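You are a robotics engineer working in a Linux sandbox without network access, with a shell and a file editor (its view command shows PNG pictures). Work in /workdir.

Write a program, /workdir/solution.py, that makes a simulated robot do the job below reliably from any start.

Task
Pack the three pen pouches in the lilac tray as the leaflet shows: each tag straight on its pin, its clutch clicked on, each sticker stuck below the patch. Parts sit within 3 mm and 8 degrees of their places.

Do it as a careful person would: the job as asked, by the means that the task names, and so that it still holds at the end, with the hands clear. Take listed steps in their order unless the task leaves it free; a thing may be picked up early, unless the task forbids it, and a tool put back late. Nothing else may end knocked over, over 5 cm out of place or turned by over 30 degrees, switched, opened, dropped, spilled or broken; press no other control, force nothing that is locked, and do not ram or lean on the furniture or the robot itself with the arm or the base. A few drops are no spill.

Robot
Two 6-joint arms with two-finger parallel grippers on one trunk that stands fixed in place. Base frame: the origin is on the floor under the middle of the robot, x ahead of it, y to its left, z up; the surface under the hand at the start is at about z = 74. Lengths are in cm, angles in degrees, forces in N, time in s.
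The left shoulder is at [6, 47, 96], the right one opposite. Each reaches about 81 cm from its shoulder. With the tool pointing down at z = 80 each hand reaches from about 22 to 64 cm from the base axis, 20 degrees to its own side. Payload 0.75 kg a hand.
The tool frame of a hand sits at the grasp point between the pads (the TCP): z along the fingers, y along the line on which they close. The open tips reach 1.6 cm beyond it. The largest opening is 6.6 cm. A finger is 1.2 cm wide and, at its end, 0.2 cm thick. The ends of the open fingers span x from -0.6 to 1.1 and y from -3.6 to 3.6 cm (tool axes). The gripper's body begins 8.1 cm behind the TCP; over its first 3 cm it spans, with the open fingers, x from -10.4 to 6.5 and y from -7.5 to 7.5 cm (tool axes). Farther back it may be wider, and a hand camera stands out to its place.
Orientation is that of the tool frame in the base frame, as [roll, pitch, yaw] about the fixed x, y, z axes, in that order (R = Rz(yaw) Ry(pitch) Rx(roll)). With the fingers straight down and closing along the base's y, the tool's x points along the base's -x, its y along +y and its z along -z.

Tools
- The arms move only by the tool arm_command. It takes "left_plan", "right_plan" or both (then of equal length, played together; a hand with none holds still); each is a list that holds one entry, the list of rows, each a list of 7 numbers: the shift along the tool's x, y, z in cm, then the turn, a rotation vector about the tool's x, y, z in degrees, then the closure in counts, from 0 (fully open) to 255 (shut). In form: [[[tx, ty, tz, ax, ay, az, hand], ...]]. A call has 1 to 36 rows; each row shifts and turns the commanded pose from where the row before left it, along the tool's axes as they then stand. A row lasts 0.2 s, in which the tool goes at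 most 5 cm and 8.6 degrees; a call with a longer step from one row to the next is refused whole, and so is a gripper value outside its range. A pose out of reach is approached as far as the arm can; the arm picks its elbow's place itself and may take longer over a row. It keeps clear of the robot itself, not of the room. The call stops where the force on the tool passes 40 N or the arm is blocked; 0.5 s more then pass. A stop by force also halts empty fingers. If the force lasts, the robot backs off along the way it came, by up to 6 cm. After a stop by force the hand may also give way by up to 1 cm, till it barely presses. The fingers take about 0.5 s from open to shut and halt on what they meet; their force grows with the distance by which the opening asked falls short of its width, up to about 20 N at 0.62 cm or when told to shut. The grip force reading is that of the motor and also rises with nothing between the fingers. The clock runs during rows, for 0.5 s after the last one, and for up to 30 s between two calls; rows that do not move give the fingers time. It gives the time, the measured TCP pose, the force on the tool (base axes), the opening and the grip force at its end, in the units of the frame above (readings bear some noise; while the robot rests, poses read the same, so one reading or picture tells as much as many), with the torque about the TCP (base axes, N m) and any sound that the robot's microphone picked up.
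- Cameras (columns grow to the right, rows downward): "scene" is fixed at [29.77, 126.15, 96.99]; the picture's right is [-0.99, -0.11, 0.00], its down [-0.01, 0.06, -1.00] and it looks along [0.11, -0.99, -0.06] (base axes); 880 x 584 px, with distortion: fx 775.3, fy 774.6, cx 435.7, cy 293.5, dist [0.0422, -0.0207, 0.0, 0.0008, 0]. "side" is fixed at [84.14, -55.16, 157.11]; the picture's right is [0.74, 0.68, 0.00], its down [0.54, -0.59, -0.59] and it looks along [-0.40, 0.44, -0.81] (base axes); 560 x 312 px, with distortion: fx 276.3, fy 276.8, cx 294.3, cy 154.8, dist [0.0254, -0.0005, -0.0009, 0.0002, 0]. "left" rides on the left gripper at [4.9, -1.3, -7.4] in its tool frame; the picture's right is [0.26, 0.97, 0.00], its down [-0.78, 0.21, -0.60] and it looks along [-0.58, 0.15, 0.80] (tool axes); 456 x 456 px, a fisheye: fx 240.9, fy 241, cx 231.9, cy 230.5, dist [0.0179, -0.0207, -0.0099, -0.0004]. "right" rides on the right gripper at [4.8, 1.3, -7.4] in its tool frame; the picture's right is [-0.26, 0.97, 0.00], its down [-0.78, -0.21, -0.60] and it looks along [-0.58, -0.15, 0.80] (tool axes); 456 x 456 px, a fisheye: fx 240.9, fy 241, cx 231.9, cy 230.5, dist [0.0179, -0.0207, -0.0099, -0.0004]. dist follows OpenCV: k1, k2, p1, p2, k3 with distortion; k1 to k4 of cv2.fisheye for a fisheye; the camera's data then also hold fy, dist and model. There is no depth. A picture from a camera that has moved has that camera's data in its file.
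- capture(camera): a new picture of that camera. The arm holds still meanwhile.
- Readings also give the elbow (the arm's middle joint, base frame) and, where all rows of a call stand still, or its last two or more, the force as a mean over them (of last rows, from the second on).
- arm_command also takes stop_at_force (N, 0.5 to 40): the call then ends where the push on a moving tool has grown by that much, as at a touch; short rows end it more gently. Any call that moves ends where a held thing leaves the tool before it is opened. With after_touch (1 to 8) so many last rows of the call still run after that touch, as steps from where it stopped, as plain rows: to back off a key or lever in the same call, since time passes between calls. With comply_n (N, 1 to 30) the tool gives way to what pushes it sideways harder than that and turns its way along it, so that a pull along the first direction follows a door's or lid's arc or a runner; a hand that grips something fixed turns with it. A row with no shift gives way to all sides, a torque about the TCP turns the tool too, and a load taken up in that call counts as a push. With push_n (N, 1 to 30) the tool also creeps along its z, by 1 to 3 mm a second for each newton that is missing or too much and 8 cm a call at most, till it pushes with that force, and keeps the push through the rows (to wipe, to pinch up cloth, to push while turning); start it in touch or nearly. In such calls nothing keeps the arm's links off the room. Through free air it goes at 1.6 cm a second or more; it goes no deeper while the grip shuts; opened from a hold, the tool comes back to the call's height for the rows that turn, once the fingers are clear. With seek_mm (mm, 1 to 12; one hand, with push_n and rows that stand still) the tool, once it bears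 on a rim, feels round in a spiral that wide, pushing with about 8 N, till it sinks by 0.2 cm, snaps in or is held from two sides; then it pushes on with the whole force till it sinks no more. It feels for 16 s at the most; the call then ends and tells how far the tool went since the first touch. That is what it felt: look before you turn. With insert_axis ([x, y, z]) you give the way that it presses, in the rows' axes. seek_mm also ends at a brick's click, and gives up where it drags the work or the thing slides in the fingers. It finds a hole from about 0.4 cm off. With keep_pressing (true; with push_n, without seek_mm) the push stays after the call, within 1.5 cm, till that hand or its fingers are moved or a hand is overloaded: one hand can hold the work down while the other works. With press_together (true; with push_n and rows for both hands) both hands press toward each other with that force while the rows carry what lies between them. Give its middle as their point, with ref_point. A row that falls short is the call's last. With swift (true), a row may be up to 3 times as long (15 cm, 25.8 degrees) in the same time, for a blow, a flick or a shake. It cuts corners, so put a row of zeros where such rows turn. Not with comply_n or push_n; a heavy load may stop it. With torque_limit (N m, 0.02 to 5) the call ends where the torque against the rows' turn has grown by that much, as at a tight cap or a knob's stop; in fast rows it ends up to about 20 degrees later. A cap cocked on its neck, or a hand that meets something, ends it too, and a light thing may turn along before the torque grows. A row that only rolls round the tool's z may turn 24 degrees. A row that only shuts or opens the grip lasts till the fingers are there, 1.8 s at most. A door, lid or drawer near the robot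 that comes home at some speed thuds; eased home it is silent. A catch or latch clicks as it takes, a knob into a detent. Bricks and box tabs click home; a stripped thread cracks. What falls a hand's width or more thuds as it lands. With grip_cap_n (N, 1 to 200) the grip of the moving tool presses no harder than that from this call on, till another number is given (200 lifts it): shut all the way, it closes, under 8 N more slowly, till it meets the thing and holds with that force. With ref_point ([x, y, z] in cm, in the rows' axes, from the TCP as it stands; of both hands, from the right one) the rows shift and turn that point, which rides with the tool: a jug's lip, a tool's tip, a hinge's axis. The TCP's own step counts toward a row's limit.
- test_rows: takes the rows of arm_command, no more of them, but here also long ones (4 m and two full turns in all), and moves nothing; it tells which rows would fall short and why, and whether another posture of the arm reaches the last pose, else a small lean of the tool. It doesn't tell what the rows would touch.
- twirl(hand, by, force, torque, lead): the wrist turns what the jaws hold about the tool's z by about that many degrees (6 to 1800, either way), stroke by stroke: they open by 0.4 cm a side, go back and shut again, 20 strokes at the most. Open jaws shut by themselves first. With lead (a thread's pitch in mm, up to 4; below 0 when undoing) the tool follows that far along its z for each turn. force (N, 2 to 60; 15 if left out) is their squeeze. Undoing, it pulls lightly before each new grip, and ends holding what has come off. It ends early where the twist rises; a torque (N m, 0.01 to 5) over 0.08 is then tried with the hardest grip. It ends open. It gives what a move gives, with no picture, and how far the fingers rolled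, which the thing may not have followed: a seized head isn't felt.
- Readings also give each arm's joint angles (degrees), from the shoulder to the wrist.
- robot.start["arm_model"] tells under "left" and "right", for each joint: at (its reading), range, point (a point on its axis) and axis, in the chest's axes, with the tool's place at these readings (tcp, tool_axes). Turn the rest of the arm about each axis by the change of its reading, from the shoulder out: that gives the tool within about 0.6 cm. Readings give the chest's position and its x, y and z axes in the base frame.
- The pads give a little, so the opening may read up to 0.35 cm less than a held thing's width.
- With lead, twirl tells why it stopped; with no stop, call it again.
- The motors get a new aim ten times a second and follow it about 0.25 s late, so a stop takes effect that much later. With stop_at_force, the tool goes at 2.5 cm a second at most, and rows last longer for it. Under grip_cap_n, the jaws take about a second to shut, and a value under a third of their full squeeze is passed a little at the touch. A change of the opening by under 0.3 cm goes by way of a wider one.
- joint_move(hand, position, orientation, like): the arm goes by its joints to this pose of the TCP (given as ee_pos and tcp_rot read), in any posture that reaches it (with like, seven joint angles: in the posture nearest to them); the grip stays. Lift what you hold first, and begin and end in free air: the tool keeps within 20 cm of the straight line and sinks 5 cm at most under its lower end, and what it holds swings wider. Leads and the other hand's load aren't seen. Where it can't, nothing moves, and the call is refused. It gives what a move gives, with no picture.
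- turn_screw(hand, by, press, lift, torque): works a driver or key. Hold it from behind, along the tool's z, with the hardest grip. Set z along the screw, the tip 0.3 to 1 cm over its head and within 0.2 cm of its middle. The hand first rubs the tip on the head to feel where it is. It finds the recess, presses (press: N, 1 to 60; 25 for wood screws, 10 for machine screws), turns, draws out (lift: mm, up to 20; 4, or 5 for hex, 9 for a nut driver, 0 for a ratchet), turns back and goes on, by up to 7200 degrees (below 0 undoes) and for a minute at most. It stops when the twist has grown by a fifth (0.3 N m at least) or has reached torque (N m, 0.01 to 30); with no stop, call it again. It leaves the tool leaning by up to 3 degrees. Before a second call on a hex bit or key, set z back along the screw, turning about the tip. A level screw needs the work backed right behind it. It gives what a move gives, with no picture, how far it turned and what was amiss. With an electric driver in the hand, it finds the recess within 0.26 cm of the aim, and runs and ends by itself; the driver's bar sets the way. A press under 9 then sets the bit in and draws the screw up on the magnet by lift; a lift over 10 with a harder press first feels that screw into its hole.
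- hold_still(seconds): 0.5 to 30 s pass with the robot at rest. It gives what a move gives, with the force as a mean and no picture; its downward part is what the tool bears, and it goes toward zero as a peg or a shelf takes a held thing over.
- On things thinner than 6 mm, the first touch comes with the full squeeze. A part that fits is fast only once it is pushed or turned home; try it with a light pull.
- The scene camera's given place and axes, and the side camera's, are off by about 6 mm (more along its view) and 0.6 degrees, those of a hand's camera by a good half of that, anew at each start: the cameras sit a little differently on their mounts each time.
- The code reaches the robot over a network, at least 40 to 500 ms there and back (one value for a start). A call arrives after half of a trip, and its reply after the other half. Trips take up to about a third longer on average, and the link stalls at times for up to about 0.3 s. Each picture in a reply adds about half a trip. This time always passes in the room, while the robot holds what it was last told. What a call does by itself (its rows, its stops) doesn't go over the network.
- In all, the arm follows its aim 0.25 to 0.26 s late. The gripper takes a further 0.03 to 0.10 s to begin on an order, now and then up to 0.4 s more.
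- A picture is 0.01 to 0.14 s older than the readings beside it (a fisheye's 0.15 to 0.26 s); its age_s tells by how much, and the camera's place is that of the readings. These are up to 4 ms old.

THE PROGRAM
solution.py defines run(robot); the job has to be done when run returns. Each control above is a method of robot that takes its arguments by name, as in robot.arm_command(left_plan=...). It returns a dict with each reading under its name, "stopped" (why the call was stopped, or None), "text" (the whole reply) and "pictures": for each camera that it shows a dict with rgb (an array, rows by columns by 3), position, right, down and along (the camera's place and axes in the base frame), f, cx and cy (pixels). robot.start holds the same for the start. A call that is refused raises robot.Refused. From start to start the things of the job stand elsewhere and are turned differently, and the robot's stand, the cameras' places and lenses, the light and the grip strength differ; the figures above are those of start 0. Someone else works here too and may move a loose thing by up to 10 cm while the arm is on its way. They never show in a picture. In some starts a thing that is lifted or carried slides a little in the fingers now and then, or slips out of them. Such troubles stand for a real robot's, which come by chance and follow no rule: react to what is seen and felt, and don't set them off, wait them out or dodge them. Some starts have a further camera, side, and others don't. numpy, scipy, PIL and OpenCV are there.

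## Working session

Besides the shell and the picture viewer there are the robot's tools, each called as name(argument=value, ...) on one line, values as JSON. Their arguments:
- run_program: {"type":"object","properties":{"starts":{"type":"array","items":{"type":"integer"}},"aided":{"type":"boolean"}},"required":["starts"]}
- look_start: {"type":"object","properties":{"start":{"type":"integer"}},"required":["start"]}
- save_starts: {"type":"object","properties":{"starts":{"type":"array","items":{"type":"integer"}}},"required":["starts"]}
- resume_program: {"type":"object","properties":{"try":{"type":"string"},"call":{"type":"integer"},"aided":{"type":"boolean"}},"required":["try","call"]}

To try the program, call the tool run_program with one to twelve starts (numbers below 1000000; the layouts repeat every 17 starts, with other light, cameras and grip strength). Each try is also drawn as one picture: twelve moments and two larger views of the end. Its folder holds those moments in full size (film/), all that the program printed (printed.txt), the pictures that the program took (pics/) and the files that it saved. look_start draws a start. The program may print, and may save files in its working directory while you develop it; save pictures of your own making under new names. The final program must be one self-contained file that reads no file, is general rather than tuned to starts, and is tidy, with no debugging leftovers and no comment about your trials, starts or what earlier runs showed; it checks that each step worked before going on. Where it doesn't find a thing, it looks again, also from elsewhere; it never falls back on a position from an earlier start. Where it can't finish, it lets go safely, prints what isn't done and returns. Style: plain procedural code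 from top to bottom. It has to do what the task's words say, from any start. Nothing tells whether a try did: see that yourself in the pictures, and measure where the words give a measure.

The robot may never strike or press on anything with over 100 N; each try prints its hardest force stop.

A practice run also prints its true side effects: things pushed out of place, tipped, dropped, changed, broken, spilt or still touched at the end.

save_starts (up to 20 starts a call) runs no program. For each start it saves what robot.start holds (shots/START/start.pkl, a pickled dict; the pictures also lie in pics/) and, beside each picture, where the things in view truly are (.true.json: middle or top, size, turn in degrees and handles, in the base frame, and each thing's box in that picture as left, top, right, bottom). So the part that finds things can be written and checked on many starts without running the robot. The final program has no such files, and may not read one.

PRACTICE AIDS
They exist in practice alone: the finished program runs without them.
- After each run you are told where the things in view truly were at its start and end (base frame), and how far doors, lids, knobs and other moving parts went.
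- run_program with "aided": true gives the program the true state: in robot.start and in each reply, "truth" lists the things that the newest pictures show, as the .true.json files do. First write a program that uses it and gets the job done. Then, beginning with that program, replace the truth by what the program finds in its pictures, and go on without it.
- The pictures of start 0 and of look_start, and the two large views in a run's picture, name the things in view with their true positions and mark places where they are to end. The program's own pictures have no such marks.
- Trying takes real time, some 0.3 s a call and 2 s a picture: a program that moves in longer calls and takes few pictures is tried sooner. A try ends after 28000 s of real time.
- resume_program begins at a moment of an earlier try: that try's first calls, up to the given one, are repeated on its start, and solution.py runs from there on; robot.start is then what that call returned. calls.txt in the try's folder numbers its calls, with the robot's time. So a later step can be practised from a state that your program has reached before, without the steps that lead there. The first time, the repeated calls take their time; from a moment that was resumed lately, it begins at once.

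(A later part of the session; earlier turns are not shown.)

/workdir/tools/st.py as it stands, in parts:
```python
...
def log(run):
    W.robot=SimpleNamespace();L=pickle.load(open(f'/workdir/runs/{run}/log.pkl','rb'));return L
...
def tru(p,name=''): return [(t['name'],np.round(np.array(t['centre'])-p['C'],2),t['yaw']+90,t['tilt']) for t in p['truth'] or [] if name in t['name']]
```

```bash
cd /workdir && cat src/80_plan.py src/85_handle.py
```

```text
# ---------------------------------------------------------------- planning

HAND_OVER = 4.0                       # the cost of putting a thing down on its way, to take it anew


def variants(kind, poses):
    """The poses in which a thing would look the same."""
    return poses[..., None, :, :] @ np.array([level(ORIGIN, turn * DEG) for turn in kind.turns])


def holding_costs(job, kind, poses):
    """What it costs to hold a thing in each of these poses, with each grip and each arm."""
    up = np.einsum("...k,gkj->...gj", poses[..., 2, :3], kind.grips[:, :3, :3])
    pitch = np.arctan2(-up[..., 0], -up[..., 2]) / DEG
    usable = np.nonzero((-39 < pitch) & (pitch < 47) & (np.abs(up[..., 1]) < kind.roll))
    tips = poses[usable[:-1]] @ kind.grips[usable[-1]]
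    costs = np.full((*pitch.shape, len(job.arms)), np.inf)
    leaning = ((pitch[usable] - 8) / 40) ** 2 + (up[..., 1][usable] / 0.2) ** 2
    costs[usable] = np.transpose([strain(arm, tips) + leaning for arm in job.arms.values()])
    return costs + kind.grip_costs[:, None] / 2


def crowding(job, thing, pose, grip, putting):
    """A cost for holding a thing in this pose among the others; endless where the hand doesn't fit."""
    points = apply(pose @ grip, np.vstack([finger_points(gap) for gap in (thing.kind.opening, thing.kind.gap)]))
    above, fingers = (clearance(blocks_of(job, others(job, thing)), points + (0, 0, lift)) for lift in (0.55, 0))
    body = body_clearance(job, blocks_of(job, others(job, thing) + [altered(thing, pose=pose)]), pose @ grip)
    squeeze = max(0, -above, 0 if putting else -0.15 - fingers)
    if squeeze > 0.35 or body < -0.3:
        return np.inf
    return 2 * max(0, 0.7 - above) + 100 * squeeze + max(0, 2.5 - body) / 2 + 40 * max(0, 0.6 - body)


def misgivings(job, tip):
    """For each arm, a cost for a pose like those in which it has failed before."""
    return np.array([sum(3.0 for failed, pose in job.mishaps
                         if failed is arm and apart(pose, tip) < 3 and np.linalg.norm(turn_between(pose, tip)) < 14 * DEG)
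                     for arm in job.arms.values()])


def cheapest_way(taking, putting, tolls):
    """The cheapest chain from site 0 of taking to site 0 of putting: its cost, and each leg's sites, grip and arm."""
    to_go = np.r_[0, np.full(len(tolls), np.inf)]
    for _ in range(4):
        onward = putting + to_go[:, None, None]
        totals = taking + onward.min(axis=0)
        to_go[1:] = totals[1:].min(axis=(1, 2)) + tolls
    legs, site = [], 0
    while np.isfinite(totals[0].min()) and (site or not legs):
        grip, arm = np.unravel_index(np.argmin(totals[site]), totals.shape[1:])
        legs.append((site, np.argmin(onward[:, grip, arm]), grip, arm))
        site = legs[-1][1]
    return totals[0].min(), legs


def plan(job, thing, goal, stages=()):
    """The first move of the cheapest way to take a thing to a goal.

    Each stage is a pose in which the thing may be let go on the way and the pose in which it then lies.
    Only the holds of the best way so far are checked for room, till that way stays the best.
    """
    kind = thing.kind
    sites = np.array([[thing.pose] + [rest for _, rest in stages], [goal] + [end for end, _ in stages]])
    poses = variants(kind, sites)
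    costs = holding_costs(job, kind, poses)
    best, checked = costs.min(axis=2), set()
    tolls = np.array([HAND_OVER + (apart(thing.pose, end) + apart(end, goal)) / 50 for end, _ in stages])
    for _ in range(500):
        cost, legs = cheapest_way(*best, tolls)
        if not legs:
            break
        holds = [(putting, site, np.argmin(costs[putting, site, :, grip, arm]), grip)
                 for *ends, grip, arm in legs for putting, site in enumerate(ends)]
        if checked.issuperset(holds):
            _, site, grip, arm = legs[0]
            return SimpleNamespace(thing=thing, arm=job.arms[HANDS[arm]], grip=kind.grips[grip], cost=cost, direct=site == 0,
                                   start=poses[holds[0][:3]], end=poses[holds[1][:3]],
                                   rest=sites[0, site] if site else poses[holds[1][:3]])
        for hold in set(holds) - checked:
            pose, grip = poses[hold[:3]], kind.grips[hold[3]]
            costs[hold] += crowding(job, thing, pose, grip, hold[0]) + misgivings(job, pose @ grip)
            best[hold[:2]] = costs[hold[:2]].min(axis=0)
            checked.add(hold)
    return None


def free_spots(job, thing, half, yaws, spacing=2.5):
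    """Level poses on the bare table or board with room for a rectangle."""
    blocks, spots = blocks_of(job, others(job, thing)), []
    places = lattice(15, 45, spacing).reshape(-1, 3) - (0.7, 0, 0)
    for yaw in yaws:
        points = places[:, None] + lattice(*half, 0.7).reshape(-1, 3) @ about_z(yaw * DEG).T
        ground = heights(blocks, points)
        free = ((np.ptp(ground, axis=1) < 0.05) & (ground[:, 0] < BOARD + 0.05)
                & (points[..., 0].min(axis=1) > WORK_AREA[0, 0]) & (points[..., 0].max(axis=1) < LEAFLET_FOOT - 2))
        spots += [level((x, y, z), yaw * DEG) for (x, y, _), z in zip(places[free], ground[free, 0])]
    return spots


def is_vacant(job, thing, pose, half, floor):
    return heights(blocks_of(job, others(job, thing)), apply(pose, lattice(*half, 0.7))).max() < floor + 0.3


def is_free_pocket(job, pouch, pose):
    return is_vacant(job, pouch, pose, (7.7, 2.1), POCKET_FLOOR)


def pouch_stages(job, pouch):
    """A pouch can wait in a free pocket, either way round, or on a bare spot.

    One that has fallen over is let go half righted over a bare spot.
    """
    bare = [raised(spot, POUCH_HEIGHT) for spot in free_spots(job, pouch, (9.1, 3.5), range(0, 360, 30))]
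    if is_fallen(pouch.pose):
        return [(rest @ frame((0, -side * 1.2, -2.3), about_x(side * 45 * DEG)) @ frame((0, side * 1.9, 2.5)), rest)
                for rest, side in product(bare, (1, -1))]
    pockets = [goal_of(job, POUCH, colour) @ level(ORIGIN, yaw) for colour in POCKETS for yaw in (0, np.pi)]
    return [(pose, pose) for pose in [pocket for pocket in pockets if is_free_pocket(job, pouch, pocket)] + bare]


def tag_stages(job, tag):
    """A tag can wait on a free rail, on a bare spot, or on a packed pouch with two leaves' tips reaching over its sides.

    One that has been found leaning may be let go leaning over a bare spot, and falls flat.
    """
    spots = [inverse(rail.into) @ level(ORIGIN, yaw) for rail in job.rails for yaw in (0, np.pi)]
    spots += [pouch.pose @ level((STICKER_AT, 0, 0), (diagonal + turn) * DEG) for pouch in things_of(job, POUCH) if pouch.home
              for diagonal, turn in product(TAG_DIAGONALS, (-12, 0, 12))]
    spots = [spot for spot in spots if is_vacant(job, tag, spot, (2.8, 2.8), spot[2, 3])]
    bare = free_spots(job, tag, (4.2, 4.2), range(0, 360, 45), 5)
    stages = [(raised(spot, TAG_THICKNESS),) * 2 for spot in spots + bare]
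    if tilt_of(tag.pose) > 15 * DEG:
        stages += [(spot @ frame((0, 0, 1.4), about_x(roll * DEG)), raised(spot, TAG_THICKNESS))
                   for spot in bare for roll in (30, -30)]
    return stages


def clutch_stages(job, clutch):
    """A clutch can wait on a bare spot.  Let go 20 degrees short of lying or of standing, it falls the rest of the way."""
    stages = [(raised(spot, -FOOT[2]),) * 2 for spot in free_spots(job, clutch, (2.1, 2.1), [0])]
    if tilt_of(clutch.pose) > 45 * DEG:
        lifts = {tilt: -apply(clutch_pose(ORIGIN, tilt * DEG), CLUTCH_HULL)[:, 2].min() for tilt in (0, 20, 90, 110, 180)}
        ways = [((180, 180), 0)] + list(product(((110, 90), (90, 90), (20, 0)), range(0, 360, 45)))
        for spot, (tilts, yaw) in product(free_spots(job, clutch, (2.8, 2.8), [0], 5), ways):
            stages.append([clutch_pose(raised(spot, lifts[tilt])[:3, 3], tilt * DEG, yaw * DEG) for tilt in tilts])
    return stages


def plan_for(job, thing, colour):
    goal = goal_of(job, thing.kind, colour)
    if thing.kind is POUCH and (thing.colour not in (colour, None) or not is_free_pocket(job, thing, goal)):
        return None
    move = plan(job, thing, goal)
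    stages = {"pouch": pouch_stages, "tag": tag_stages, "clutch": clutch_stages}.get(thing.kind.name)
    if stages and (move is None or move.cost > HAND_OVER + 2):
        move = plan(job, thing, goal, stages(job, thing))
    return move and altered(move, colour=colour if move.direct else None)


def open_places(job, kind):
    """The colours that are ready for a thing of this kind, those farthest from where such things lie first."""
    needs = {"pouch": [], "tag": [POUCH], "clutch": [POUCH, TAG], "sticker": [POUCH]}[kind.name]
    colours = [colour for colour in POCKETS
               if not placed(job, kind, colour) and all(placed(job, need, colour) for need in needs)]
    loose = [thing.pose for thing in things_of(job, kind) if not thing.home]
    return sorted(colours, key=lambda colour: -sum(apart(pose, goal_of(job, kind, colour)) for pose in loose))


def next_move(job, kind):
    """The best move for a kind of thing; what lies on the tray or has to be reached across it goes first."""
    loose = [thing for thing in things_of(job, kind) if not thing.home and thing.failures < 5]
    awkward = [thing for thing in loose if thing.pose[0, 3] > -TRAY_HALF[0] and abs(thing.pose[1, 3]) < TRAY_HALF[1] + 3]
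    for things, colour in product((awkward, loose), open_places(job, kind)):
        moves = [move for move in (plan_for(job, thing, colour) for thing in things) if move]
        if moves:
            return min(moves, key=lambda move: move.cost + 2 * move.thing.failures)
    return None


# ---------------------------------------------------------------- picking and placing

PATCH_MARKS = oblong(PATCH_AT, 0, 0, 2.1, 2.1, 0.1)[::6]
# Where the clutch is aimed, try after try, from where the pin seems to be: along and across the camera's view.
PIN_SEARCH = 0.09 * np.array([(0, 0, 0), (-1, 0, 0), (1, 0, 0), (-2, 0, 0), (2, 0, 0), (0, 1, 0), (0, -1, 0),
                              (-1, 1, 0), (1, -1, 0), (-1, -1, 0), (1, 1, 0), (0, 0, 0)])


def holds(arm, kind):
    return kind.width[0] < arm.opening < kind.width[1]


def finger_room(job, thing, tip):
    """How far fingers that hold a thing at this pose stay from all else; below nought they would touch first."""
    return clearance(blocks_of(job, others(job, thing)), apply(tip, finger_points(thing.kind.gap + 0.1)))


def find_again(job, move):
    """Look at a thing from close above its grip; True if it lies as planned."""
    arm, thing, kind = move.arm, move.thing, move.thing.kind
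    for lift in (3, 6.5):
        travel(job, arm, viewpoint(job, arm, move.start @ move.grip, apply(thing.pose, kind.hull), lift))
        view = look(arm)
        pose = kind.see(job, view, thing.pose)
        if pose is not None:
            break
    else:
        job.mishaps.append((arm, move.start @ move.grip))
        forget(job, thing, thing.pose[:3, 3])
        note_things(job, view)
        return False
    planned, colour = move.start, thing.colour
    thing.pose, thing.distance = settled(pose), 0
    thing.colour = colour_of(view, pose) if kind is POUCH else None
    note_rail(job, thing)
    move.start = min(variants(kind, thing.pose), key=lambda each: np.linalg.norm(turn_between(planned, each)))
    return (thing.colour == colour and apart(move.start, planned) < 1.5 and abs(move.start - planned)[2, 3] < 0.8
            and np.linalg.norm(turn_between(planned, move.start)) < 14 * DEG)


def reach_down(job, move, tip):
    """Lower the open fingers round a thing; True if they stand at the depth of its grip.

    A thin thing that lies flat is taken with the fingertips resting on the ground beside it.
    """
    arm, kind, depth = move.arm, move.thing.kind, tip[2, 3]
    if not (travel(job, arm, raised(tip, 2.6))
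            and home_in(arm, tip[:3, 3] + (0, 0, 1.0), tolerance=0.2 if kind is POUCH else 0.12)):
        return False
    if kind in DISCS and finger_room(altered(job, rails=[]), move.thing, raised(tip, -0.3)) < 0:
        sink_to(arm, depth - 0.4, push=1.5, step=0.22)
    elif kind is STICKER:
        sink_to(arm, depth, step=0.3, within=0.1, still=6)
    else:
        sink_to(arm, depth + 0.05, step=0.5)
    return place_of(arm)[2] < depth + 0.3


def clear_of_rail(tag, tip):
    """A grip on a tag, turned a little where the fingers' corners would pinch the rail under it as well."""
    slant = wrapped(2 * np.arctan2(-tip[0, 1], tip[1, 1])) / 2
    excess = np.clip(slant - np.clip(slant, -48.5 * DEG, 48.5 * DEG), -7 * DEG, 7 * DEG)
    return level(tag.pose[:3, 3], -excess) @ frame(-tag.pose[:3, 3]) @ tip


def pick(job, move):
    """Take a thing up; the answer is its pose in the fingertips' frame, or None.  What feels heavy is set down again."""
    arm, thing, kind = move.arm, move.thing, move.thing.kind
    if arm.closure != closure_for(kind.opening):
        set_fingers(arm, kind.opening)
    if not find_again(job, move):
        return None
    tip = move.start @ move.grip
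    if kind is TAG and is_on_rail(job, thing):
        tip = clear_of_rail(thing, tip)
    if reach_down(job, move, tip):
        for squeeze in (7, 20) if kind is TAG else (20,):
            set_fingers(arm, 0, squeeze)
    held = frame(apply(inverse(tip_pose(arm)), tip[:3, 3]) * (1, 0, 1)) @ inverse(move.grip)
    if arm.closure == 255 and holds(arm, kind):
        if rise(arm, 2.5) and holds(arm, kind) and arm.force[2] > -12:
            job.things = others(job, thing)
            return held
        sink_to(arm, tip[2, 3] + 0.3, push=3)
    thing.failures += 1
    job.mishaps.append((arm, tip))
    let_go(arm, kind.opening)
    return None


def let_go(arm, opening):
    arm.load = []
    set_fingers(arm, opening)
    rise(arm, 2.5)


def see_held(job, view, kind, held):
    """A held thing's pose in the fingertips' frame, as the picture shows it; a small tilt is taken for noise."""
    tip = view.pose @ view.tips
    if kind is CLUTCH:
        fit = fit_clutch(view, tip @ held, [0.3, 0.3, 0.08, 0.02, 0.02, 0])
        pose = fit.pose if fit.share > 0.5 else None
    else:
        pose = see_pouch(job, view, tip @ held, [0]) if kind is POUCH else kind.see(job, view, tip @ held)
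    if pose is None:
        return held
    seen = inverse(tip) @ pose
    change = inverse(held) @ seen
    if tilt_of(change) > (6 if kind is POUCH else 4) * DEG:
        return seen
    if kind is not POUCH or abs(yaw_of(change)) > 3 * DEG:
        held = held @ level(ORIGIN, yaw_of(change))
    return shifted(held, apply(seen, kind.lead) - apply(held, kind.lead))


def lies_true(job, move, held, goal):
    """Whether a new picture shows the held thing level and right over its goal."""
    kind, view = move.thing.kind, look(move.arm)
    pose = inverse(goal) @ view.pose @ view.tips @ see_held(job, view, kind, held)
    shift = apply(pose, kind.lead) - kind.lead
    return np.hypot(*shift[:2]) < 0.2 and tilt_of(pose) < 12 * DEG and abs(yaw_of(pose)) < 6 * DEG


def click_on(arm, foot, seat):
    """Feel a clutch onto the pin's tip and push it home; True once it has clicked."""
    arm.heard = ""
    sink_to(arm, seat[2] + 1.0, foot, push=2.5, step=0.3)
    sink_to(arm, seat[2] + 0.35, foot, push=2.5, step=0.2)
    for _ in range(10 if place_of(arm, foot)[2] < seat[2] + 0.55 else 0):
        if "snap" in arm.heard or arm.force[2] > arm.drag + 9:
            break
        slide(arm, (0, 0, -0.25))
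    return "snap" in arm.heard


def lower(job, move, held, goal, attempt):
    """Bring a held thing down onto its goal; True once it is there."""
    arm, thing, kind = move.arm, move.thing, move.thing.kind
    if kind is STICKER:
        goal = shifted(goal, arm.meant[:, 2] * (-0.25, -0.25, 0))      # leaning fingers skid ahead as they press
    lead, target = apply(held, kind.lead), apply(goal, kind.lead)
    if kind is CLUTCH and move.colour:
        target += about_z(yaw_of(camera_pose(arm)[:, [2]])) @ PIN_SEARCH[attempt]
    if not home_in(arm, target + (0, 0, kind.hover), lead, kind.tolerance if move.colour else 0.12):
        return False
    if kind is CLUTCH and move.colour:
        return click_on(arm, lead, target)
    rest = target[2] + max(0, -finger_room(job, thing, goal @ inverse(held)))
    sink_to(arm, rest + (0.3 if kind is STICKER else 0), lead, push=3, step=0.4)
    if move.colour and kind is not POUCH and not lies_true(job, move, held, goal):
        return False
    if kind is STICKER:
        sink_to(arm, rest - 0.3, lead, push=4, step=0.2)
    return place_of(arm, lead)[2] < rest + 0.4


def deliver(job, move, held):
    """Carry a held thing to the move's end and set it down; True if it got there.

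    An end in the tray is aimed at only once the tray or the pouch has been seen from near by.
    """
    arm, thing, kind, goal = move.arm, move.thing, move.thing.kind, move.end
    pouch = placed(job, POUCH, move.colour) if move.colour and kind is not POUCH else None
    in_tray = bool(pouch) or kind is POUCH and is_over_tray(job, goal)
    tip = goal @ move.grip
    for attempt in range(len(PIN_SEARCH) if pouch and kind is CLUTCH else 4):
        for extra in (0, 2, 6, 12, 1, 4):
            marks = apply(pouch.pose, PATCH_MARKS) if pouch else apply(goal, lattice(3, 3, 3)).reshape(-1, 3)
            arm.load = [apply(held, kind.hull)]
            travel(job, arm, viewpoint(job, arm, tip, marks, kind.hover + 1.2 + extra))
            if not holds(arm, kind):
                return False
            view, before = look(arm), pouch.pose if pouch else job.tray
            held = see_held(job, view, kind, held)
            mask_out(view, apply(view.pose @ view.tips @ held, kind.hull))
            seen = not in_tray or (sight_pouch(job, view, pouch) if pouch else sight_tray(job, view))
            moved = (pouch.pose if pouch else job.tray) @ inverse(before)
            goal, tip = moved @ goal, moved @ tip
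            if seen and extra < 10:
                break
        else:
            return False
        tip = goal @ inverse(held)
        if not (np.isfinite(strain(arm, tip)) and body_clearance(job, blocks_of(job, job.things), tip) > 0.3):
            tip = goal @ move.grip
        thing.pose = goal
        if travel(job, arm, raised(tip, kind.hover + 1.7)) and holds(arm, kind) and lower(job, move, held, goal, attempt):
            return True
        if not holds(arm, kind):
            return False
        rise(arm, 2)
    return False


def press_down(arm, sticker):
    """Press a sticker's middle with the shut fingertips."""
    set_fingers(arm, 0)
    corner = finger_corners(0)[0, 0] * (1, 0, 1)
    corner = corner[np.argmin((corner @ arm.meant.T)[:, 2])] * (abs(arm.meant[2, 0]) > 0.05)
    if home_in(arm, sticker.pose[:3, 3] + (0, 0, 0.8), corner, 0.35):
        sink_to(arm, sticker.pose[2, 3] - 0.8, corner, push=5, step=0.35)
    rise(arm, 2.5)
    set_fingers(arm, STICKER.opening)


def carry_out(job, move):
    """Pick a thing up and put it where the move ends, or else back where it lay."""
    arm, thing, kind = move.arm, move.thing, move.thing.kind
    held = pick(job, move)
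    if held is None:
        return
    done = deliver(job, move, held)
    if not done and holds(arm, kind):
        thing.failures += 1
        job.mishaps.append((arm, move.end @ move.grip))
        move = altered(move, end=move.start, rest=move.start, colour=None)
        done = deliver(job, move, held)
    if not done and holds(arm, kind):
        sink_to(arm, TABLE, push=3)
    lost_at, arm.heard = place_of(arm), ""
    let_go(arm, kind.release)
    if not done:
        return forget(job, thing, lost_at)
    thing.pose = thing.pose @ inverse(move.end) @ move.rest
    job.things.append(thing)
    if move.colour and kind is CLUTCH:
        thing.home = None if "pop" in arm.heard else move.colour
    elif move.colour:
        if kind is STICKER:
            press_down(arm, thing)
        check(job, thing, move.colour, arm)
    thing.failures += bool(move.colour and not thing.home)


# ---------------------------------------------------------------- checking

def is_in_place(thing, miss):
    """Whether a thing that lies like this from its goal may stay; a tag on its pin can be turned straight later."""
    kind = thing.kind
    shift = apply(miss, kind.lead) - kind.lead
    reach = 0.29 if kind is POUCH or thing.failures > 1 else 0.245
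    return (tilt_of(miss) < 8 * DEG and abs(yaw_of(miss)) < (16 if kind is TAG else 6.5) * DEG
            and np.hypot(*shift[:2]) < reach and abs(shift[2]) < 0.4)


def check(job, thing, colour, arm=None):
    """Look whether a thing is in its place, from near where an arm stands and then from elsewhere."""
    kind, pouch = thing.kind, placed(job, POUCH, colour)
    clutch = placed(job, CLUTCH, colour) if kind is TAG else None
    marks = np.vstack([apply(thing.pose, kind.hull), apply((pouch or thing).pose, PATCH_MARKS)])
    for swing in (None, 0, 30, -30)[arm is None:]:
        if swing is None:
            travel(job, arm, viewpoint(job, arm, frame(place_of(arm), arm.meant), marks, 0.5))
        view = look(arm) if swing is None else look_at(job, marks.mean(axis=0), 5, swing)
        seen = sight_tray(job, view) if kind is POUCH else sight_pouch(job, view, pouch)
        if clutch:
            mask_out(view, apply(clutch.pose, CLUTCH_HULL))
        pose = kind.see(job, view, thing.pose)
        if pose is not None and seen:
            break
    if pose is not None:
        thing.pose = settled(pose)
        thing.home = colour if clutch or seen and is_in_place(thing, inverse(goal_of(job, kind, colour)) @ pose) else None
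    elif not clutch:
        forget(job, thing, thing.pose[:3, 3])


def is_askew(job, tag):
    return bool(tag.home) and abs(yaw_of(inverse(goal_of(job, TAG, tag.home)) @ tag.pose)) > 5.5 * DEG


def straighten(job, tag):
    """Pinch a pouch at its tag's rear leaves: the tag is barely narrower than the pouch, so this turns it straight."""
    pouch = placed(job, POUCH, tag.home)
    costs = holding_costs(job, PINCH, pouch.pose[None])[0]
    grip, hand = np.unravel_index(np.argmin(costs), costs.shape)
    arm, grip = job.arms[HANDS[hand]], PINCH.grips[grip]
    set_fingers(arm, FULL_OPENING)
    travel(job, arm, viewpoint(job, arm, pouch.pose @ grip, apply(pouch.pose, PATCH_MARKS), 3))
    if sight_pouch(job, look(arm), pouch):
        tip = pouch.pose @ grip
        if (travel(job, arm, raised(tip, 2.8)) and home_in(arm, tip[:3, 3] + (0, 0, 1.2), tolerance=0.1)
                and sink_to(arm, tip[2, 3], push=3, step=0.4)):
            set_fingers(arm, 0, 7)
        let_go(arm, FULL_OPENING)
    check(job, tag, tag.home, arm)


def review(job, kinds):
    """Look once more at the placed things of these kinds, and turn tags straight that have swivelled."""
    for kind, colour in product(kinds, POCKETS):
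        if placed(job, kind, colour):
            check(job, placed(job, kind, colour), colour)
    for tag in things_of(job, TAG) * 3:
        if is_askew(job, tag):
            straighten(job, tag)


def do_step(job, kind):
    """Put all things of one kind in their places; where no move is found, look more closely, then at everything afresh."""
    stuck = 0
    for _ in range(40):
        if not open_places(job, kind) or stuck > 4:
            break
        if not all_known(job, kind):
            search(job, [kind])
        elif stuck > 1:
            job.things = [thing for thing in job.things if thing.home]
            search(job, KINDS)
        if stuck:
            look_closely(job, kind)
        for pouch in things_of(job, POUCH):
            if kind is POUCH and is_fallen(pouch.pose):
                look_at_side(job, pouch)
        move = next_move(job, kind)
        stuck = 0 if move else stuck + 1
        if move:
            carry_out(job, move)


def pack(job):
    """Follow the leaflet: pouches, tags, clutches, stickers."""
    if not (find_tray(job) and all(calibrate(job, arm) for arm in job.arms.values())):
        return print("The tray wasn't made out.")
    job.hint = np.array([0, 25, 0])
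    search(job, KINDS)
    for kind, reviewed in ((POUCH, []), (TAG, []), (CLUTCH, [TAG]), (STICKER, [TAG, STICKER])):
        do_step(job, kind)
        review(job, reviewed)
    if open_places(job, STICKER):
        do_step(job, STICKER)


def withdraw(job):
    """Set down what is still held, and take the hand well clear."""
    arm = job.working
    if arm and arm.load:
        sink_to(arm, TABLE, push=3)
        let_go(arm, FULL_OPENING)
    if arm:
        park(job, arm)


def run(robot):
    job = new_job(robot)
    try:
        pack(job)
    except (robot.Refused, RuntimeError) as trouble:
        print("The work had to stop:", trouble)
    with suppress(robot.Refused, RuntimeError):
        withdraw(job)
    for kind, colour in product(KINDS, POCKETS):
        if not placed(job, kind, colour):
            print(f"Not done: the {colour} pouch" + ("" if kind is POUCH else f"'s {kind.name}") + " isn't in its place.")
    for tag in things_of(job, TAG):
        if is_askew(job, tag):
            print(f"Not done: the {tag.home} pouch's tag isn't quite straight.")
```

```bash
cd /workdir && cat tools/st.py tools/lg.py; cat src/40_camera.py; sed -n 1,200p runs/063_start1001/trace.txt | cut -c1-200 | grep -n -i "MOVE\|colour" | head -20
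```

```text
import wrap
from wrap import *
def state(run,call):
    W.robot=SimpleNamespace();S=pickle.load(open(f'/workdir/runs/{run}/states.pkl','rb'));job,kind,C=loads(S[call]);return job
def log(run):
    W.robot=SimpleNamespace();L=pickle.load(open(f'/workdir/runs/{run}/log.pkl','rb'));return L
def vj(L,k,arms=None):
    n,v,p=L[k];j=loads(p['job']);j.arms=arms;return unstrip(copy.copy(v)),j,p
def tru(p,name=''): return [(t['name'],np.round(np.array(t['centre'])-p['C'],2),t['yaw']+90,t['tilt']) for t in p['truth'] or [] if name in t['name']]
from show import *; from dev import *
import sys
run=sys.argv[1];sel=sys.argv[2] if len(sys.argv)>2 else 'all'
r=int(sys.argv[3]) if len(sys.argv)>3 else 228
L=pickle.load(open(f'runs/{run}/log.pkl','rb'));o=[];lab=[]
if sel=='all': idx=range(len(L))
elif ':' in sel: idx=range(len(L))[slice(*[int(x) if x else None for x in sel.split(':')])]
elif sel[0].isdigit(): idx=[int(x) for x in sel.split(',')]
else: idx=[k for k,l in enumerate(L) if any(l[0].startswith(n) for n in sel.split(','))]
for k in idx:
    n,v,p=L[k];v=unstrip(v);c=project(v,apply(v.pose@v.tips,(0,0,1))) if r<228 else (228,228)
    o.append(cv2.resize(draw(v,[],3,0.75,(c,r)),(400,400),interpolation=cv2.INTER_AREA));lab.append(f"{k} {n} {p.get('call','')}")
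n=len(o);mont(o,'v/a.png',3 if n<=6 else 4 if n<=12 else 6,1 if n<=6 else .9 if n<=12 else .65,lab)
# ---------------------------------------------------------------- cameras

def stated_camera(picture):
    u, _, vt = np.linalg.svd(np.array([picture["right"], picture["down"], picture["along"]], float).T)
    return frame(picture["position"], u @ vt)


def develop(view, rgb):
    """Give a view its colours, freed of their cast by the grey of the fingers, and its images in linear light."""
    cast = (np.median(rgb[view.lens > view.clear], axis=0) + 4) / (1.09, 1, 0.88)
    view.rgb = np.float32(rgb * cast[1] / cast)
    red, green, blue = np.moveaxis(255 * (view.rgb / 255) ** 1.9, 2, 0).copy()
    view.grey, view.green, view.yellow = (red + green + blue) / 3, green, (red + green) / 2 - 3 * blue


def view_of(arm, picture):
    arm.q = sharpened(arm, arm.q, stated_camera(picture) @ inverse(arm.mount), 0.0002)
    view = SimpleNamespace(arm=arm, q=arm.q.copy(), pose=camera_pose(arm), tips=arm.tips, opening=arm.opening,
                           focal=np.array([picture["f"], picture["fy"]]),
                           centre=np.array([picture["cx"], picture["cy"]]), dist=picture["dist"])
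    rows, columns = np.indices(picture["rgb"].shape[:2])
    view.clear = np.float32(np.hypot(columns - view.centre[0], rows - view.centre[1]) < 1.02 * view.focal[0])
    view.clear[:3] = view.clear[-3:] = view.clear[:, :3] = view.clear[:, -3:] = 0
    view.lens = view.clear.copy()
    mask_fingers(view)
    develop(view, np.float32(picture["rgb"]))
    return view


def look(arm):
    return view_of(arm, arm.robot.capture(camera=arm.hand)["pictures"][arm.hand])


def altered(view, **changes):
    return SimpleNamespace(**{**vars(view), **changes})


def stretch(view, angle):
    k, square = view.dist, angle * angle
    return 1 + square * (k[0] + square * (k[1] + square * (k[2] + square * k[3])))


def project(view, points):
    """The pixels of world points; those beyond the lens's rim land far outside the picture."""
    local = (np.asarray(points, float) - view.pose[:3, 3]) @ view.pose[:3, :3]
    radius = np.hypot(local[..., :1], local[..., 1:2]) + 1e-9
    angle = np.arctan2(radius, local[..., 2:])
    return view.centre + view.focal * local[..., :2] / radius * np.where(angle < 1.2, angle * stretch(view, angle), 9)


def rays(view, pixels):
    flat = (np.asarray(pixels, float) - view.centre) / view.focal
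    radius = angle = np.linalg.norm(flat, axis=-1, keepdims=True) + 1e-9
    for _ in range(8):
        angle = radius / stretch(view, angle)
    return np.concatenate([flat / radius * np.sin(angle), np.cos(angle)], axis=-1) @ view.pose[:3, :3].T


def on_level(view, pixels, height):
    """Where the rays of these pixels meet a level plane."""
    along = rays(view, pixels)
    return view.pose[:3, 3] + along * (height - view.pose[2, 3]) / np.minimum(along[..., 2:], -0.02)


def sample(image, pixels):
    pixels = np.asarray(pixels, np.float32)
    grid = pixels if pixels.ndim == 3 else pixels.reshape(-1, 1, 2)
    return cv2.remap(image, grid, None, cv2.INTER_LINEAR).reshape(pixels.shape[:-1] + image.shape[2:])


def lattice(half_x, half_y, cell):
    x, y = np.meshgrid(*(np.arange(-round(half / cell), round(half / cell) + 1) * cell for half in (half_x, half_y)),
                       indexing="ij")
    return np.stack([x, y, 0 * x], axis=-1)


def plan_view(view, pose, half_x, half_y, cell):
    """The picture laid flat on the x-y plane of a pose: its colours, where they count, and the places."""
    places = apply(pose, lattice(half_x, half_y, cell))
    pixels = project(view, places)
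    return sample(view.rgb, pixels), sample(view.clear, pixels) > 0.9, places


def blurred(image, width):
    return cv2.GaussianBlur(image.astype(np.float32), (0, 0), width)


4:56 MOVE pouch left 8 (5.88,31.99,1.65 y171 t0) y-9p30 > (0.00,8.00,2.00 y180 t0) y-0p30
13:78 MOVE pouch right 1 (-0.01,7.99,1.98 y180 t0) y180p0 > red y-0p0
17:105 MOVE pouch right 1 (-0.05,8.07,1.92 y180 t0) y180p0 > black y-0p0
29:154 MOVE pouch left 6 (1.29,19.93,1.70 y-2 t0) y-2p0 > (-0.70,20.00,1.60 y30 t0) y30p0
38:202 MOVE pouch right 1 (-0.70,20.00,1.60 y30 t0) y30p20 > blue y-0p20
50:249 MOVE pouch none
52:279 MOVE pouch none
54:309 MOVE pouch none
56:339 MOVE pouch none
58:369 MOVE pouch none
59:369 MOVE review none
60:369 MOVE tag right 2 (3.79,-14.88,1.99 y-5 t0) y46p10 > black y51p10
64:373 MOVE tag right 2 (-1.93,-14.97,1.95 y12 t5) y64p15 > black y51p10
68:377 MOVE tag right 1 (-8.36,-15.24,1.90 y19 t5) y71p15 > black y51p10
72:381 MOVE tag right 8 (5.83,-18.99,-0.30 y-1 t0) y-52p-10 > black y-51p-10
88:426 MOVE tag right 10 (-0.78,-18.98,-0.30 y-7 t0) y-58p-5 > blue y-51p-5
100:455 MOVE review none
101:455 MOVE clutch right 0 (8.64,-26.34,-0.90 y15 t0) y15p10 > black y45p10
111:485 MOVE clutch right 0 (13.92,-29.24,-1.80 y0 t0) y-0p10 > blue y45p10
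121:513 MOVE review none
```

```bash
cd /workdir && cat tools/wrap.py | head -150; cd tools; python - <<'E'
from st import *
L=log('063_start1001')
for k,(n,v,p) in enumerate(L[:60]): print(k,n,p.get('call'),[ (t[0],t[1].tolist()) for t in tru(p,'pouch')])
E
```

```text
"""Development wrapper: logs what core does, and saves the job so that a try can be resumed."""
from dev import *
import io,time,traceback,os
class Abort(Exception): pass
class W: limit=900;forgets=8;robot=None;log=[];states={};replies={};job=None;lines=[];C=None;truth=None
class Robot:
    def __init__(s,r,n): s.r=r;s.n=n;s.start=r.start;s.Refused=r.Refused
    def __getattr__(s,name):
        f=getattr(s.r,name)
        def g(**k):
            if s.n>=W.limit or W.forgets<=0: raise Abort
            s.n+=1;r=f(**k)
            if name=='capture': W.truth=truth(r) if 'truth' in r else None
            else:
                W.replies[s.n]={k:v for k,v in r.items() if k not in('pictures','truth','text')};W.replies[s.n]['who']=[f.name for f in traceback.extract_stack()[-7:-2]]
                h='left' if 'left_plan' in k else 'right';W.replies[s.n]['hand']=h
                if W.job:
                    a=copy.copy(W.job.arms[h]);take_readings(a,r);W.replies[s.n]['tip']=np.round(place_of(a),2)
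                if r['stopped'] or r.get('heard'): say('  !!',(r['stopped'] or '')[:75],r.get('heard'),W.replies[s.n]['who'][-3:])
            return r
        return g
def say(*a):
    W.lines.append(f'{W.robot.n} '+' '.join(str(x) for x in a))
class P(pickle.Pickler):
    def persistent_id(s,o):
        if o is W.robot: return 'robot'
        for k in KINDS:
            if o is k: return k.name
        if isinstance(o,SimpleNamespace) and hasattr(o,'grey'): return ('view',{k:v for k,v in vars(o).items() if k in('focal','centre','dist')})
class U(pickle.Unpickler):
    def persistent_load(s,p):
        if p=='robot': return W.robot
        if p[0]=='view':
            v=SimpleNamespace(**p[1]);v.rgb=np.zeros((456,456,3));v.clear=np.zeros((456,456));return unstrip(v)
        return {k.name:k for k in KINDS}[p]
def dumps(o): b=io.BytesIO();P(b).dump(o);return b.getvalue()
def loads(b): return U(io.BytesIO(b)).load()
def hand(T): return f"y{np.arctan2(-T[0,1],T[1,1])/DEG:.0f}p{np.arctan2(-T[2,0],-T[2,2])/DEG:.0f}"
def pose(T): return None if T is None else f"({T[0,3]:.2f},{T[1,3]:.2f},{T[2,3]:.2f} y{yaw_of(T)/DEG:.0f} t{tilt_of(T)/DEG:.0f})"
def true_of(kind,T):
    if not W.truth or T is None or W.C is None: return ''
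    c=[t for t in W.truth if kind.name in t['name'] and 'leaflet' not in t['name']]
    if not c: return ''
    t=min(c,key=lambda t:np.linalg.norm(t['centre']-W.C-T[:3,3]));x=t['centre']-W.C
    return f"T({x[0]:.1f},{x[1]:.1f},{x[2]:.1f} y{wrapped((t['yaw']+90)*DEG)/DEG:.0f} t{t['tilt']})"
def hook(name,after=None,before=None):
    f=getattr(core,name,None)
    if f is None: return
    def g(*a,**k):
        x=before(*a,**k) if before else None
        r=f(*a,**k)
        if after: after(r,x,*a,**k)
        return r
    setattr(core,name,g)
def on_look(v,x,arm):
    names=[f.name for f in traceback.extract_stack()[:-2] if f.name not in('g','look_at')]
    if W.C is None and W.truth:
        t=[t for t in W.truth if 'tray' in t['name']]
        if t: W.C=np.array([*t[0]['centre'][:2],76.5])
    W.log.append((names[-1],strip(v),dict(call=W.robot.n,truth=W.truth,C=W.C,job=dumps(SimpleNamespace(tray=W.job.tray,rails=W.job.rails,things=W.job.things,arms=None)))))
def keep(job,kind): W.states[W.robot.n]=dumps((job,kind,W.C))
def install():
    hook('new_job',lambda r,x,robot:setattr(W,'job',r))
    hook('look',on_look)
    hook('calibrate',lambda r,x,job,arm:say('cal',arm.hand,len(arm.sightings),np.round(arm.errors[:9]/DEG,1),arm.fingers_seen))
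    hook('search',lambda r,x,job,kinds:say('search',' '.join(f"{t.colour or t.kind.name[0]}({t.pose[0,3]:.0f},{t.pose[1,3]:.0f})" for t in job.things if t.kind in kinds)))
    hook('next_move',lambda m,x,job,kind:say('MOVE',kind.name,*((m.arm.hand,f'{m.cost:.0f}',pose(m.start),hand(m.start@m.grip),'>',m.colour or pose(m.end),hand(m.end@m.grip)) if m else ('none',))),keep)
    hook('find_again',lambda r,x,job,m:say(' seen',f'v{len(W.log)-1}',r,pose(m.thing.pose),true_of(m.thing.kind,m.thing.pose)))
    hook('pick',lambda r,x,job,m:say(' picked',pose(None if r is None else m.grip@r),m.arm.opening))
    hook('see_held',lambda r,x,job,v,kind,held,*a,**k:say(' held',f'v{len(W.log)-1}','UNSEEN' if r is held else pose(inverse(held)@r),pose(v.pose@v.tips@r),true_of(kind,v.pose@v.tips@r)))
    hook('sight_pouch',lambda r,x,job,v,p:say(' patch',r and pose(p.pose)))
    hook('sight_tray',lambda r,x,job,v:say(' tray',r and pose(job.tray)))
    hook('home_in',lambda r,x,arm,goal,point=ORIGIN,*a,**k:say(' home',r,np.round(place_of(arm,point)-goal,2),f'{W.robot.n-x}c drag {arm.drag:.1f}'),lambda *a,**k:W.robot.n)
    hook('lower',lambda r,x,job,m,held,goal,*a:say(' lowered',r,np.round(place_of(m.arm,apply(held,m.thing.kind.lead))-apply(goal,m.thing.kind.lead),2),m.arm.force))
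    hook('check',lambda r,x,job,t,c,*a:say(' CHECK',f'v{len(W.log)-1}',t.kind.name,c,t.home==c,pose(inverse(goal_of(job,t.kind,c))@t.pose),true_of(t.kind,t.pose)))
    hook('look_at_side',lambda r,x,job,t:say(' side',f'v{len(W.log)-1}',pose(t.pose),np.round(t.pose[:3,2],2),any(t is e for e in job.things)))
    hook('straighten',None,lambda job,t:say('MOVE straighten none',t.home))
    hook('review',None,lambda job,k:(keep(job,STICKER),say('MOVE review none')))
    hook('reach_down',lambda r,x,job,m,tip:say(' reached',r,np.round(place_of(m.arm)-tip[:3,3],2),f'F {m.arm.force[2]-m.arm.drag:.1f}'))
    hook('forget',lambda r,x,job,t,p:(say(' FORGET',t.kind.name),setattr(W,'forgets',W.forgets-1)))
def main(robot,resume=None,kinds=None,then=None,limit=900):
    """resume: {start's chest/arm signature is not needed}: (run, call)"""
    W.limit=limit;t0=time.time();W.robot=Robot(robot,resume[1] if resume else 0);install()
    try:
        if resume:
            job,kind,W.C=loads(pickle.load(open(f'/workdir/runs/{resume[0]}/states.pkl','rb'))[resume[1]]);W.job=job
            for a in job.arms.values(): a.heard=""
            if not hasattr(job,"before_leaflet"): job.before_leaflet=[t.pose[:2,3] for t in job.things]
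            if then: then(job)
            else:
                for k in kinds or KINDS[KINDS.index(kind):]: core.do_step(job,k)
        else: core.run(W.robot)
    except Abort: say('ABORT');print('aborted')
    except BaseException: say(traceback.format_exc());print(traceback.format_exc()[-900:])
    finally:
        pickle.dump(W.log,open('log.pkl','wb'));pickle.dump(W.states,open('states.pkl','wb'));pickle.dump(W.replies,open('replies.pkl','wb'))
        open('trace.txt','w').write('\n'.join(W.lines)+'\n')
        print('calls',W.robot.n,'views',len(W.log),'real',round(time.time()-t0),'cpu',round(time.process_time()),'home',sum(1 for t in W.job.things if t.home))
0 find_tray 3 [('black pen pouch', [-6.6, 45.4, -0.4]), ('blue pen pouch', [1.3, 19.9, 0.5]), ('red pen pouch', [5.9, 32.0, 0.5])]
1 calibrate 5 [('black pen pouch', [-6.6, 45.4, -0.4]), ('blue pen pouch', [1.3, 19.9, 0.5]), ('red pen pouch', [5.9, 32.0, 0.5])]
2 calibrate 7 [('black pen pouch', [-6.6, 45.4, -0.4]), ('blue pen pouch', [1.3, 19.9, 0.5]), ('red pen pouch', [5.9, 32.0, 0.5])]
3 calibrate 10 [('black pen pouch', [-6.6, 45.4, -0.4]), ('blue pen pouch', [1.3, 19.9, 0.5]), ('red pen pouch', [5.9, 32.0, 0.5])]
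4 calibrate 12 [('black pen pouch', [-6.6, 45.4, -0.4]), ('blue pen pouch', [1.3, 19.9, 0.5]), ('red pen pouch', [5.9, 32.0, 0.5])]
5 calibrate 14 [('black pen pouch', [-6.6, 45.4, -0.4]), ('blue pen pouch', [1.3, 19.9, 0.5]), ('red pen pouch', [5.9, 32.0, 0.5])]
6 calibrate 16 [('black pen pouch', [-6.6, 45.4, -0.4]), ('blue pen pouch', [1.3, 19.9, 0.5]), ('red pen pouch', [5.9, 32.0, 0.5])]
7 calibrate 18 [('black pen pouch', [-6.6, 45.4, -0.4]), ('blue pen pouch', [1.3, 19.9, 0.5]), ('red pen pouch', [5.9, 32.0, 0.5])]
8 calibrate 20 [('black pen pouch', [-6.6, 45.4, -0.4]), ('blue pen pouch', [1.3, 19.9, 0.5]), ('red pen pouch', [5.9, 32.0, 0.5])]
9 calibrate 23 [('black pen pouch', [-6.6, 45.4, -0.4]), ('blue pen pouch', [1.3, 19.9, 0.5]), ('red pen pouch', [5.9, 32.0, 0.5])]
10 calibrate 25 [('black pen pouch', [-6.6, 45.4, -0.4]), ('blue pen pouch', [1.3, 19.9, 0.5]), ('red pen pouch', [5.9, 32.0, 0.5])]
11 calibrate 27 [('black pen pouch', [-6.6, 45.4, -0.4]), ('blue pen pouch', [1.3, 19.9, 0.5]), ('red pen pouch', [5.9, 32.0, 0.5])]
12 calibrate 29 [('black pen pouch', [-6.6, 45.4, -0.4]), ('blue pen pouch', [1.3, 19.9, 0.5]), ('red pen pouch', [5.9, 32.0, 0.5])]
13 calibrate 31 [('black pen pouch', [-6.6, 45.4, -0.4]), ('blue pen pouch', [1.3, 19.9, 0.5]), ('red pen pouch', [5.9, 32.0, 0.5])]
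14 calibrate 33 [('black pen pouch', [-6.6, 45.4, -0.4]), ('blue pen pouch', [1.3, 19.9, 0.5]), ('red pen pouch', [5.9, 32.0, 0.5])]
15 calibrate 35 [('black pen pouch', [-6.6, 45.4, -0.4]), ('blue pen pouch', [1.3, 19.9, 0.5]), ('red pen pouch', [5.9, 32.0, 0.5])]
16 calibrate 37 [('black pen pouch', [-6.6, 45.4, -0.4]), ('blue pen pouch', [1.3, 19.9, 0.5]), ('red pen pouch', [5.9, 32.0, 0.5])]
17 search 39 [('black pen pouch', [-6.6, 45.4, -0.4]), ('blue pen pouch', [1.3, 19.9, 0.5]), ('red pen pouch', [5.9, 32.0, 0.5])]
18 search 41 [('black pen pouch', [-6.6, 45.4, -0.4]), ('blue pen pouch', [1.3, 19.9, 0.5]), ('red pen pouch', [5.9, 32.0, 0.5])]
19 search 43 [('black pen pouch', [-6.6, 45.4, -0.4]), ('blue pen pouch', [1.3, 19.9, 0.5]), ('red pen pouch', [5.9, 32.0, 0.5])]
20 search 45 [('black pen pouch', [-6.6, 45.4, -0.4]), ('blue pen pouch', [1.3, 19.9, 0.5]), ('red pen pouch', [5.9, 32.0, 0.5])]
21 search 47 [('black pen pouch', [-6.6, 45.4, -0.4]), ('blue pen pouch', [1.3, 19.9, 0.5]), ('red pen pouch', [5.9, 32.0, 0.5])]
22 search 49 [('black pen pouch', [-6.6, 45.4, -0.4]), ('blue pen pouch', [1.3, 19.9, 0.5]), ('red pen pouch', [5.9, 32.0, 0.5])]
23 search 52 [('black pen pouch', [-6.6, 45.4, -0.4]), ('blue pen pouch', [1.3, 19.9, 0.5]), ('red pen pouch', [5.9, 32.0, 0.5])]
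24 search 54 [('black pen pouch', [-6.6, 45.4, -0.4]), ('blue pen pouch', [1.3, 19.9, 0.5]), ('red pen pouch', [5.9, 32.0, 0.5])]
25 search 56 [('black pen pouch', [-6.6, 45.4, -0.4]), ('blue pen pouch', [1.3, 19.9, 0.5]), ('red pen pouch', [5.9, 32.0, 0.5])]
26 find_again 59 [('black pen pouch', [-6.6, 45.4, -0.4]), ('blue pen pouch', [1.3, 19.9, 0.5]), ('red pen pouch', [5.9, 32.0, 0.5])]
27 deliver 68 [('black pen pouch', [-6.6, 45.4, -0.4]), ('blue pen pouch', [1.3, 19.9, 0.5]), ('red pen pouch', [-0.6, 11.9, 4.4])]
28 find_again 81 [('black pen pouch', [-6.6, 45.4, -0.4]), ('blue pen pouch', [1.3, 19.9, 0.5]), ('red pen pouch', [0.0, 8.1, 0.9])]
29 search 84 [('black pen pouch', [-6.6, 45.4, -0.4]), ('blue pen pouch', [1.3, 19.9, 0.5]), ('red pen pouch', [0.0, 8.1, 0.9])]
30 search 86 [('black pen pouch', [-6.6, 45.4, -0.4]), ('blue pen pouch', [1.3, 19.9, 0.5]), ('red pen pouch', [0.0, 8.1, 0.9])]
31 search 88 [('black pen pouch', [-6.6, 45.4, -0.4]), ('blue pen pouch', [1.3, 19.9, 0.5]), ('red pen pouch', [0.0, 8.1, 0.9])]
32 search 90 [('black pen pouch', [-6.6, 45.4, -0.4]), ('blue pen pouch', [1.3, 19.9, 0.5]), ('red pen pouch', [0.0, 8.1, 0.9])]
33 search 92 [('black pen pouch', [-6.6, 45.4, -0.4]), ('blue pen pouch', [1.3, 19.9, 0.5]), ('red pen pouch', [0.0, 8.1, 0.9])]
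34 search 94 [('black pen pouch', [-6.6, 45.4, -0.4]), ('blue pen pouch', [1.3, 19.9, 0.5]), ('red pen pouch', [0.0, 8.1, 0.9])]
35 search 97 [('black pen pouch', [-6.6, 45.4, -0.4]), ('blue pen pouch', [1.3, 19.9, 0.5]), ('red pen pouch', [0.0, 8.1, 0.9])]
36 search 99 [('black pen pouch', [-6.6, 45.4, -0.4]), ('blue pen pouch', [1.3, 19.9, 0.5]), ('red pen pouch', [0.0, 8.1, 0.9])]
37 search 101 [('black pen pouch', [-6.6, 45.4, -0.4]), ('blue pen pouch', [1.3, 19.9, 0.5]), ('red pen pouch', [0.0, 8.1, 0.9])]
38 search 103 [('black pen pouch', [-6.6, 45.4, -0.4]), ('blue pen pouch', [1.3, 19.9, 0.5]), ('red pen pouch', [0.0, 8.1, 0.9])]
39 search 105 [('black pen pouch', [-6.6, 45.4, -0.4]), ('blue pen pouch', [1.3, 19.9, 0.5]), ('red pen pouch', [0.0, 8.1, 0.9])]
40 find_again 107 [('black pen pouch', [-6.6, 45.4, -0.4]), ('blue pen pouch', [1.3, 19.9, 0.5]), ('red pen pouch', [0.0, 8.1, 0.9])]
41 deliver 115 [('black pen pouch', [-6.6, 45.4, -0.4]), ('blue pen pouch', [1.3, 19.9, 0.5]), ('red pen pouch', [1.9, 4.1, 6.8])]
42 check 130 [('black pen pouch', [-6.6, 45.4, -0.4]), ('blue pen pouch', [1.3, 19.9, 0.5]), ('red pen pouch', [0.0, 8.0, 0.9])]
43 search 133 [('black pen pouch', [-6.6, 45.4, -0.4]), ('blue pen pouch', [1.3, 19.9, 0.5]), ('red pen pouch', [0.0, 8.0, 0.9])]
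44 search 135 [('black pen pouch', [-6.6, 45.4, -0.4]), ('blue pen pouch', [1.3, 19.9, 0.5]), ('red pen pouch', [0.0, 8.0, 0.9])]
45 search 137 [('black pen pouch', [-6.6, 45.4, -0.4]), ('blue pen pouch', [1.3, 19.9, 0.5]), ('red pen pouch', [0.0, 8.0, 0.9])]
46 search 139 [('black pen pouch', [-6.6, 45.4, -0.4]), ('blue pen pouch', [1.3, 19.9, 0.5]), ('red pen pouch', [0.0, 8.0, 0.9])]
47 search 141 [('black pen pouch', [-6.6, 45.4, -0.4]), ('blue pen pouch', [1.3, 19.9, 0.5]), ('red pen pouch', [0.0, 8.0, 0.9])]
48 search 143 [('black pen pouch', [-6.6, 45.4, -0.4]), ('blue pen pouch', [1.3, 19.9, 0.5]), ('red pen pouch', [0.0, 8.0, 0.9])]
49 search 146 [('black pen pouch', [-6.6, 45.4, -0.4]), ('blue pen pouch', [1.3, 19.9, 0.5]), ('red pen pouch', [0.0, 8.0, 0.9])]
50 search 148 [('black pen pouch', [-6.6, 45.4, -0.4]), ('blue pen pouch', [1.3, 19.9, 0.5]), ('red pen pouch', [0.0, 8.0, 0.9])]
51 search 150 [('black pen pouch', [-6.6, 45.4, -0.4]), ('blue pen pouch', [1.3, 19.9, 0.5]), ('red pen pouch', [0.0, 8.0, 0.9])]
52 search 152 [('black pen pouch', [-6.6, 45.4, -0.4]), ('blue pen pouch', [1.3, 19.9, 0.5]), ('red pen pouch', [0.0, 8.0, 0.9])]
53 search 154 [('black pen pouch', [-6.6, 45.4, -0.4]), ('blue pen pouch', [1.3, 19.9, 0.5]), ('red pen pouch', [0.0, 8.0, 0.9])]
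54 find_again 157 [('black pen pouch', [-6.6, 45.4, -0.4]), ('blue pen pouch', [1.3, 19.9, 0.5]), ('red pen pouch', [0.0, 8.0, 0.9])]
55 deliver 166 [('black pen pouch', [-6.6, 45.4, -0.4]), ('blue pen pouch', [-1.0, 23.9, 3.4]), ('red pen pouch', [0.0, 8.0, 0.9])]
56 search 181 [('black pen pouch', [-6.6, 45.4, -0.4]), ('blue pen pouch', [-0.7, 20.0, 0.5]), ('red pen pouch', [0.0, 8.0, 0.9])]
57 search 183 [('black pen pouch', [-6.6, 45.4, -0.4]), ('blue pen pouch', [-0.7, 20.0, 0.5]), ('red pen pouch', [0.0, 8.0, 0.9])]
58 search 185 [('black pen pouch', [-6.6, 45.4, -0.4]), ('blue pen pouch', [-0.7, 20.0, 0.5]), ('red pen pouch', [0.0, 8.0, 0.9])]
59 search 187 [('black pen pouch', [-6.6, 45.4, -0.4]), ('blue pen pouch', [-0.7, 20.0, 0.5]), ('red pen pouch', [0.0, 8.0, 0.9])]
```

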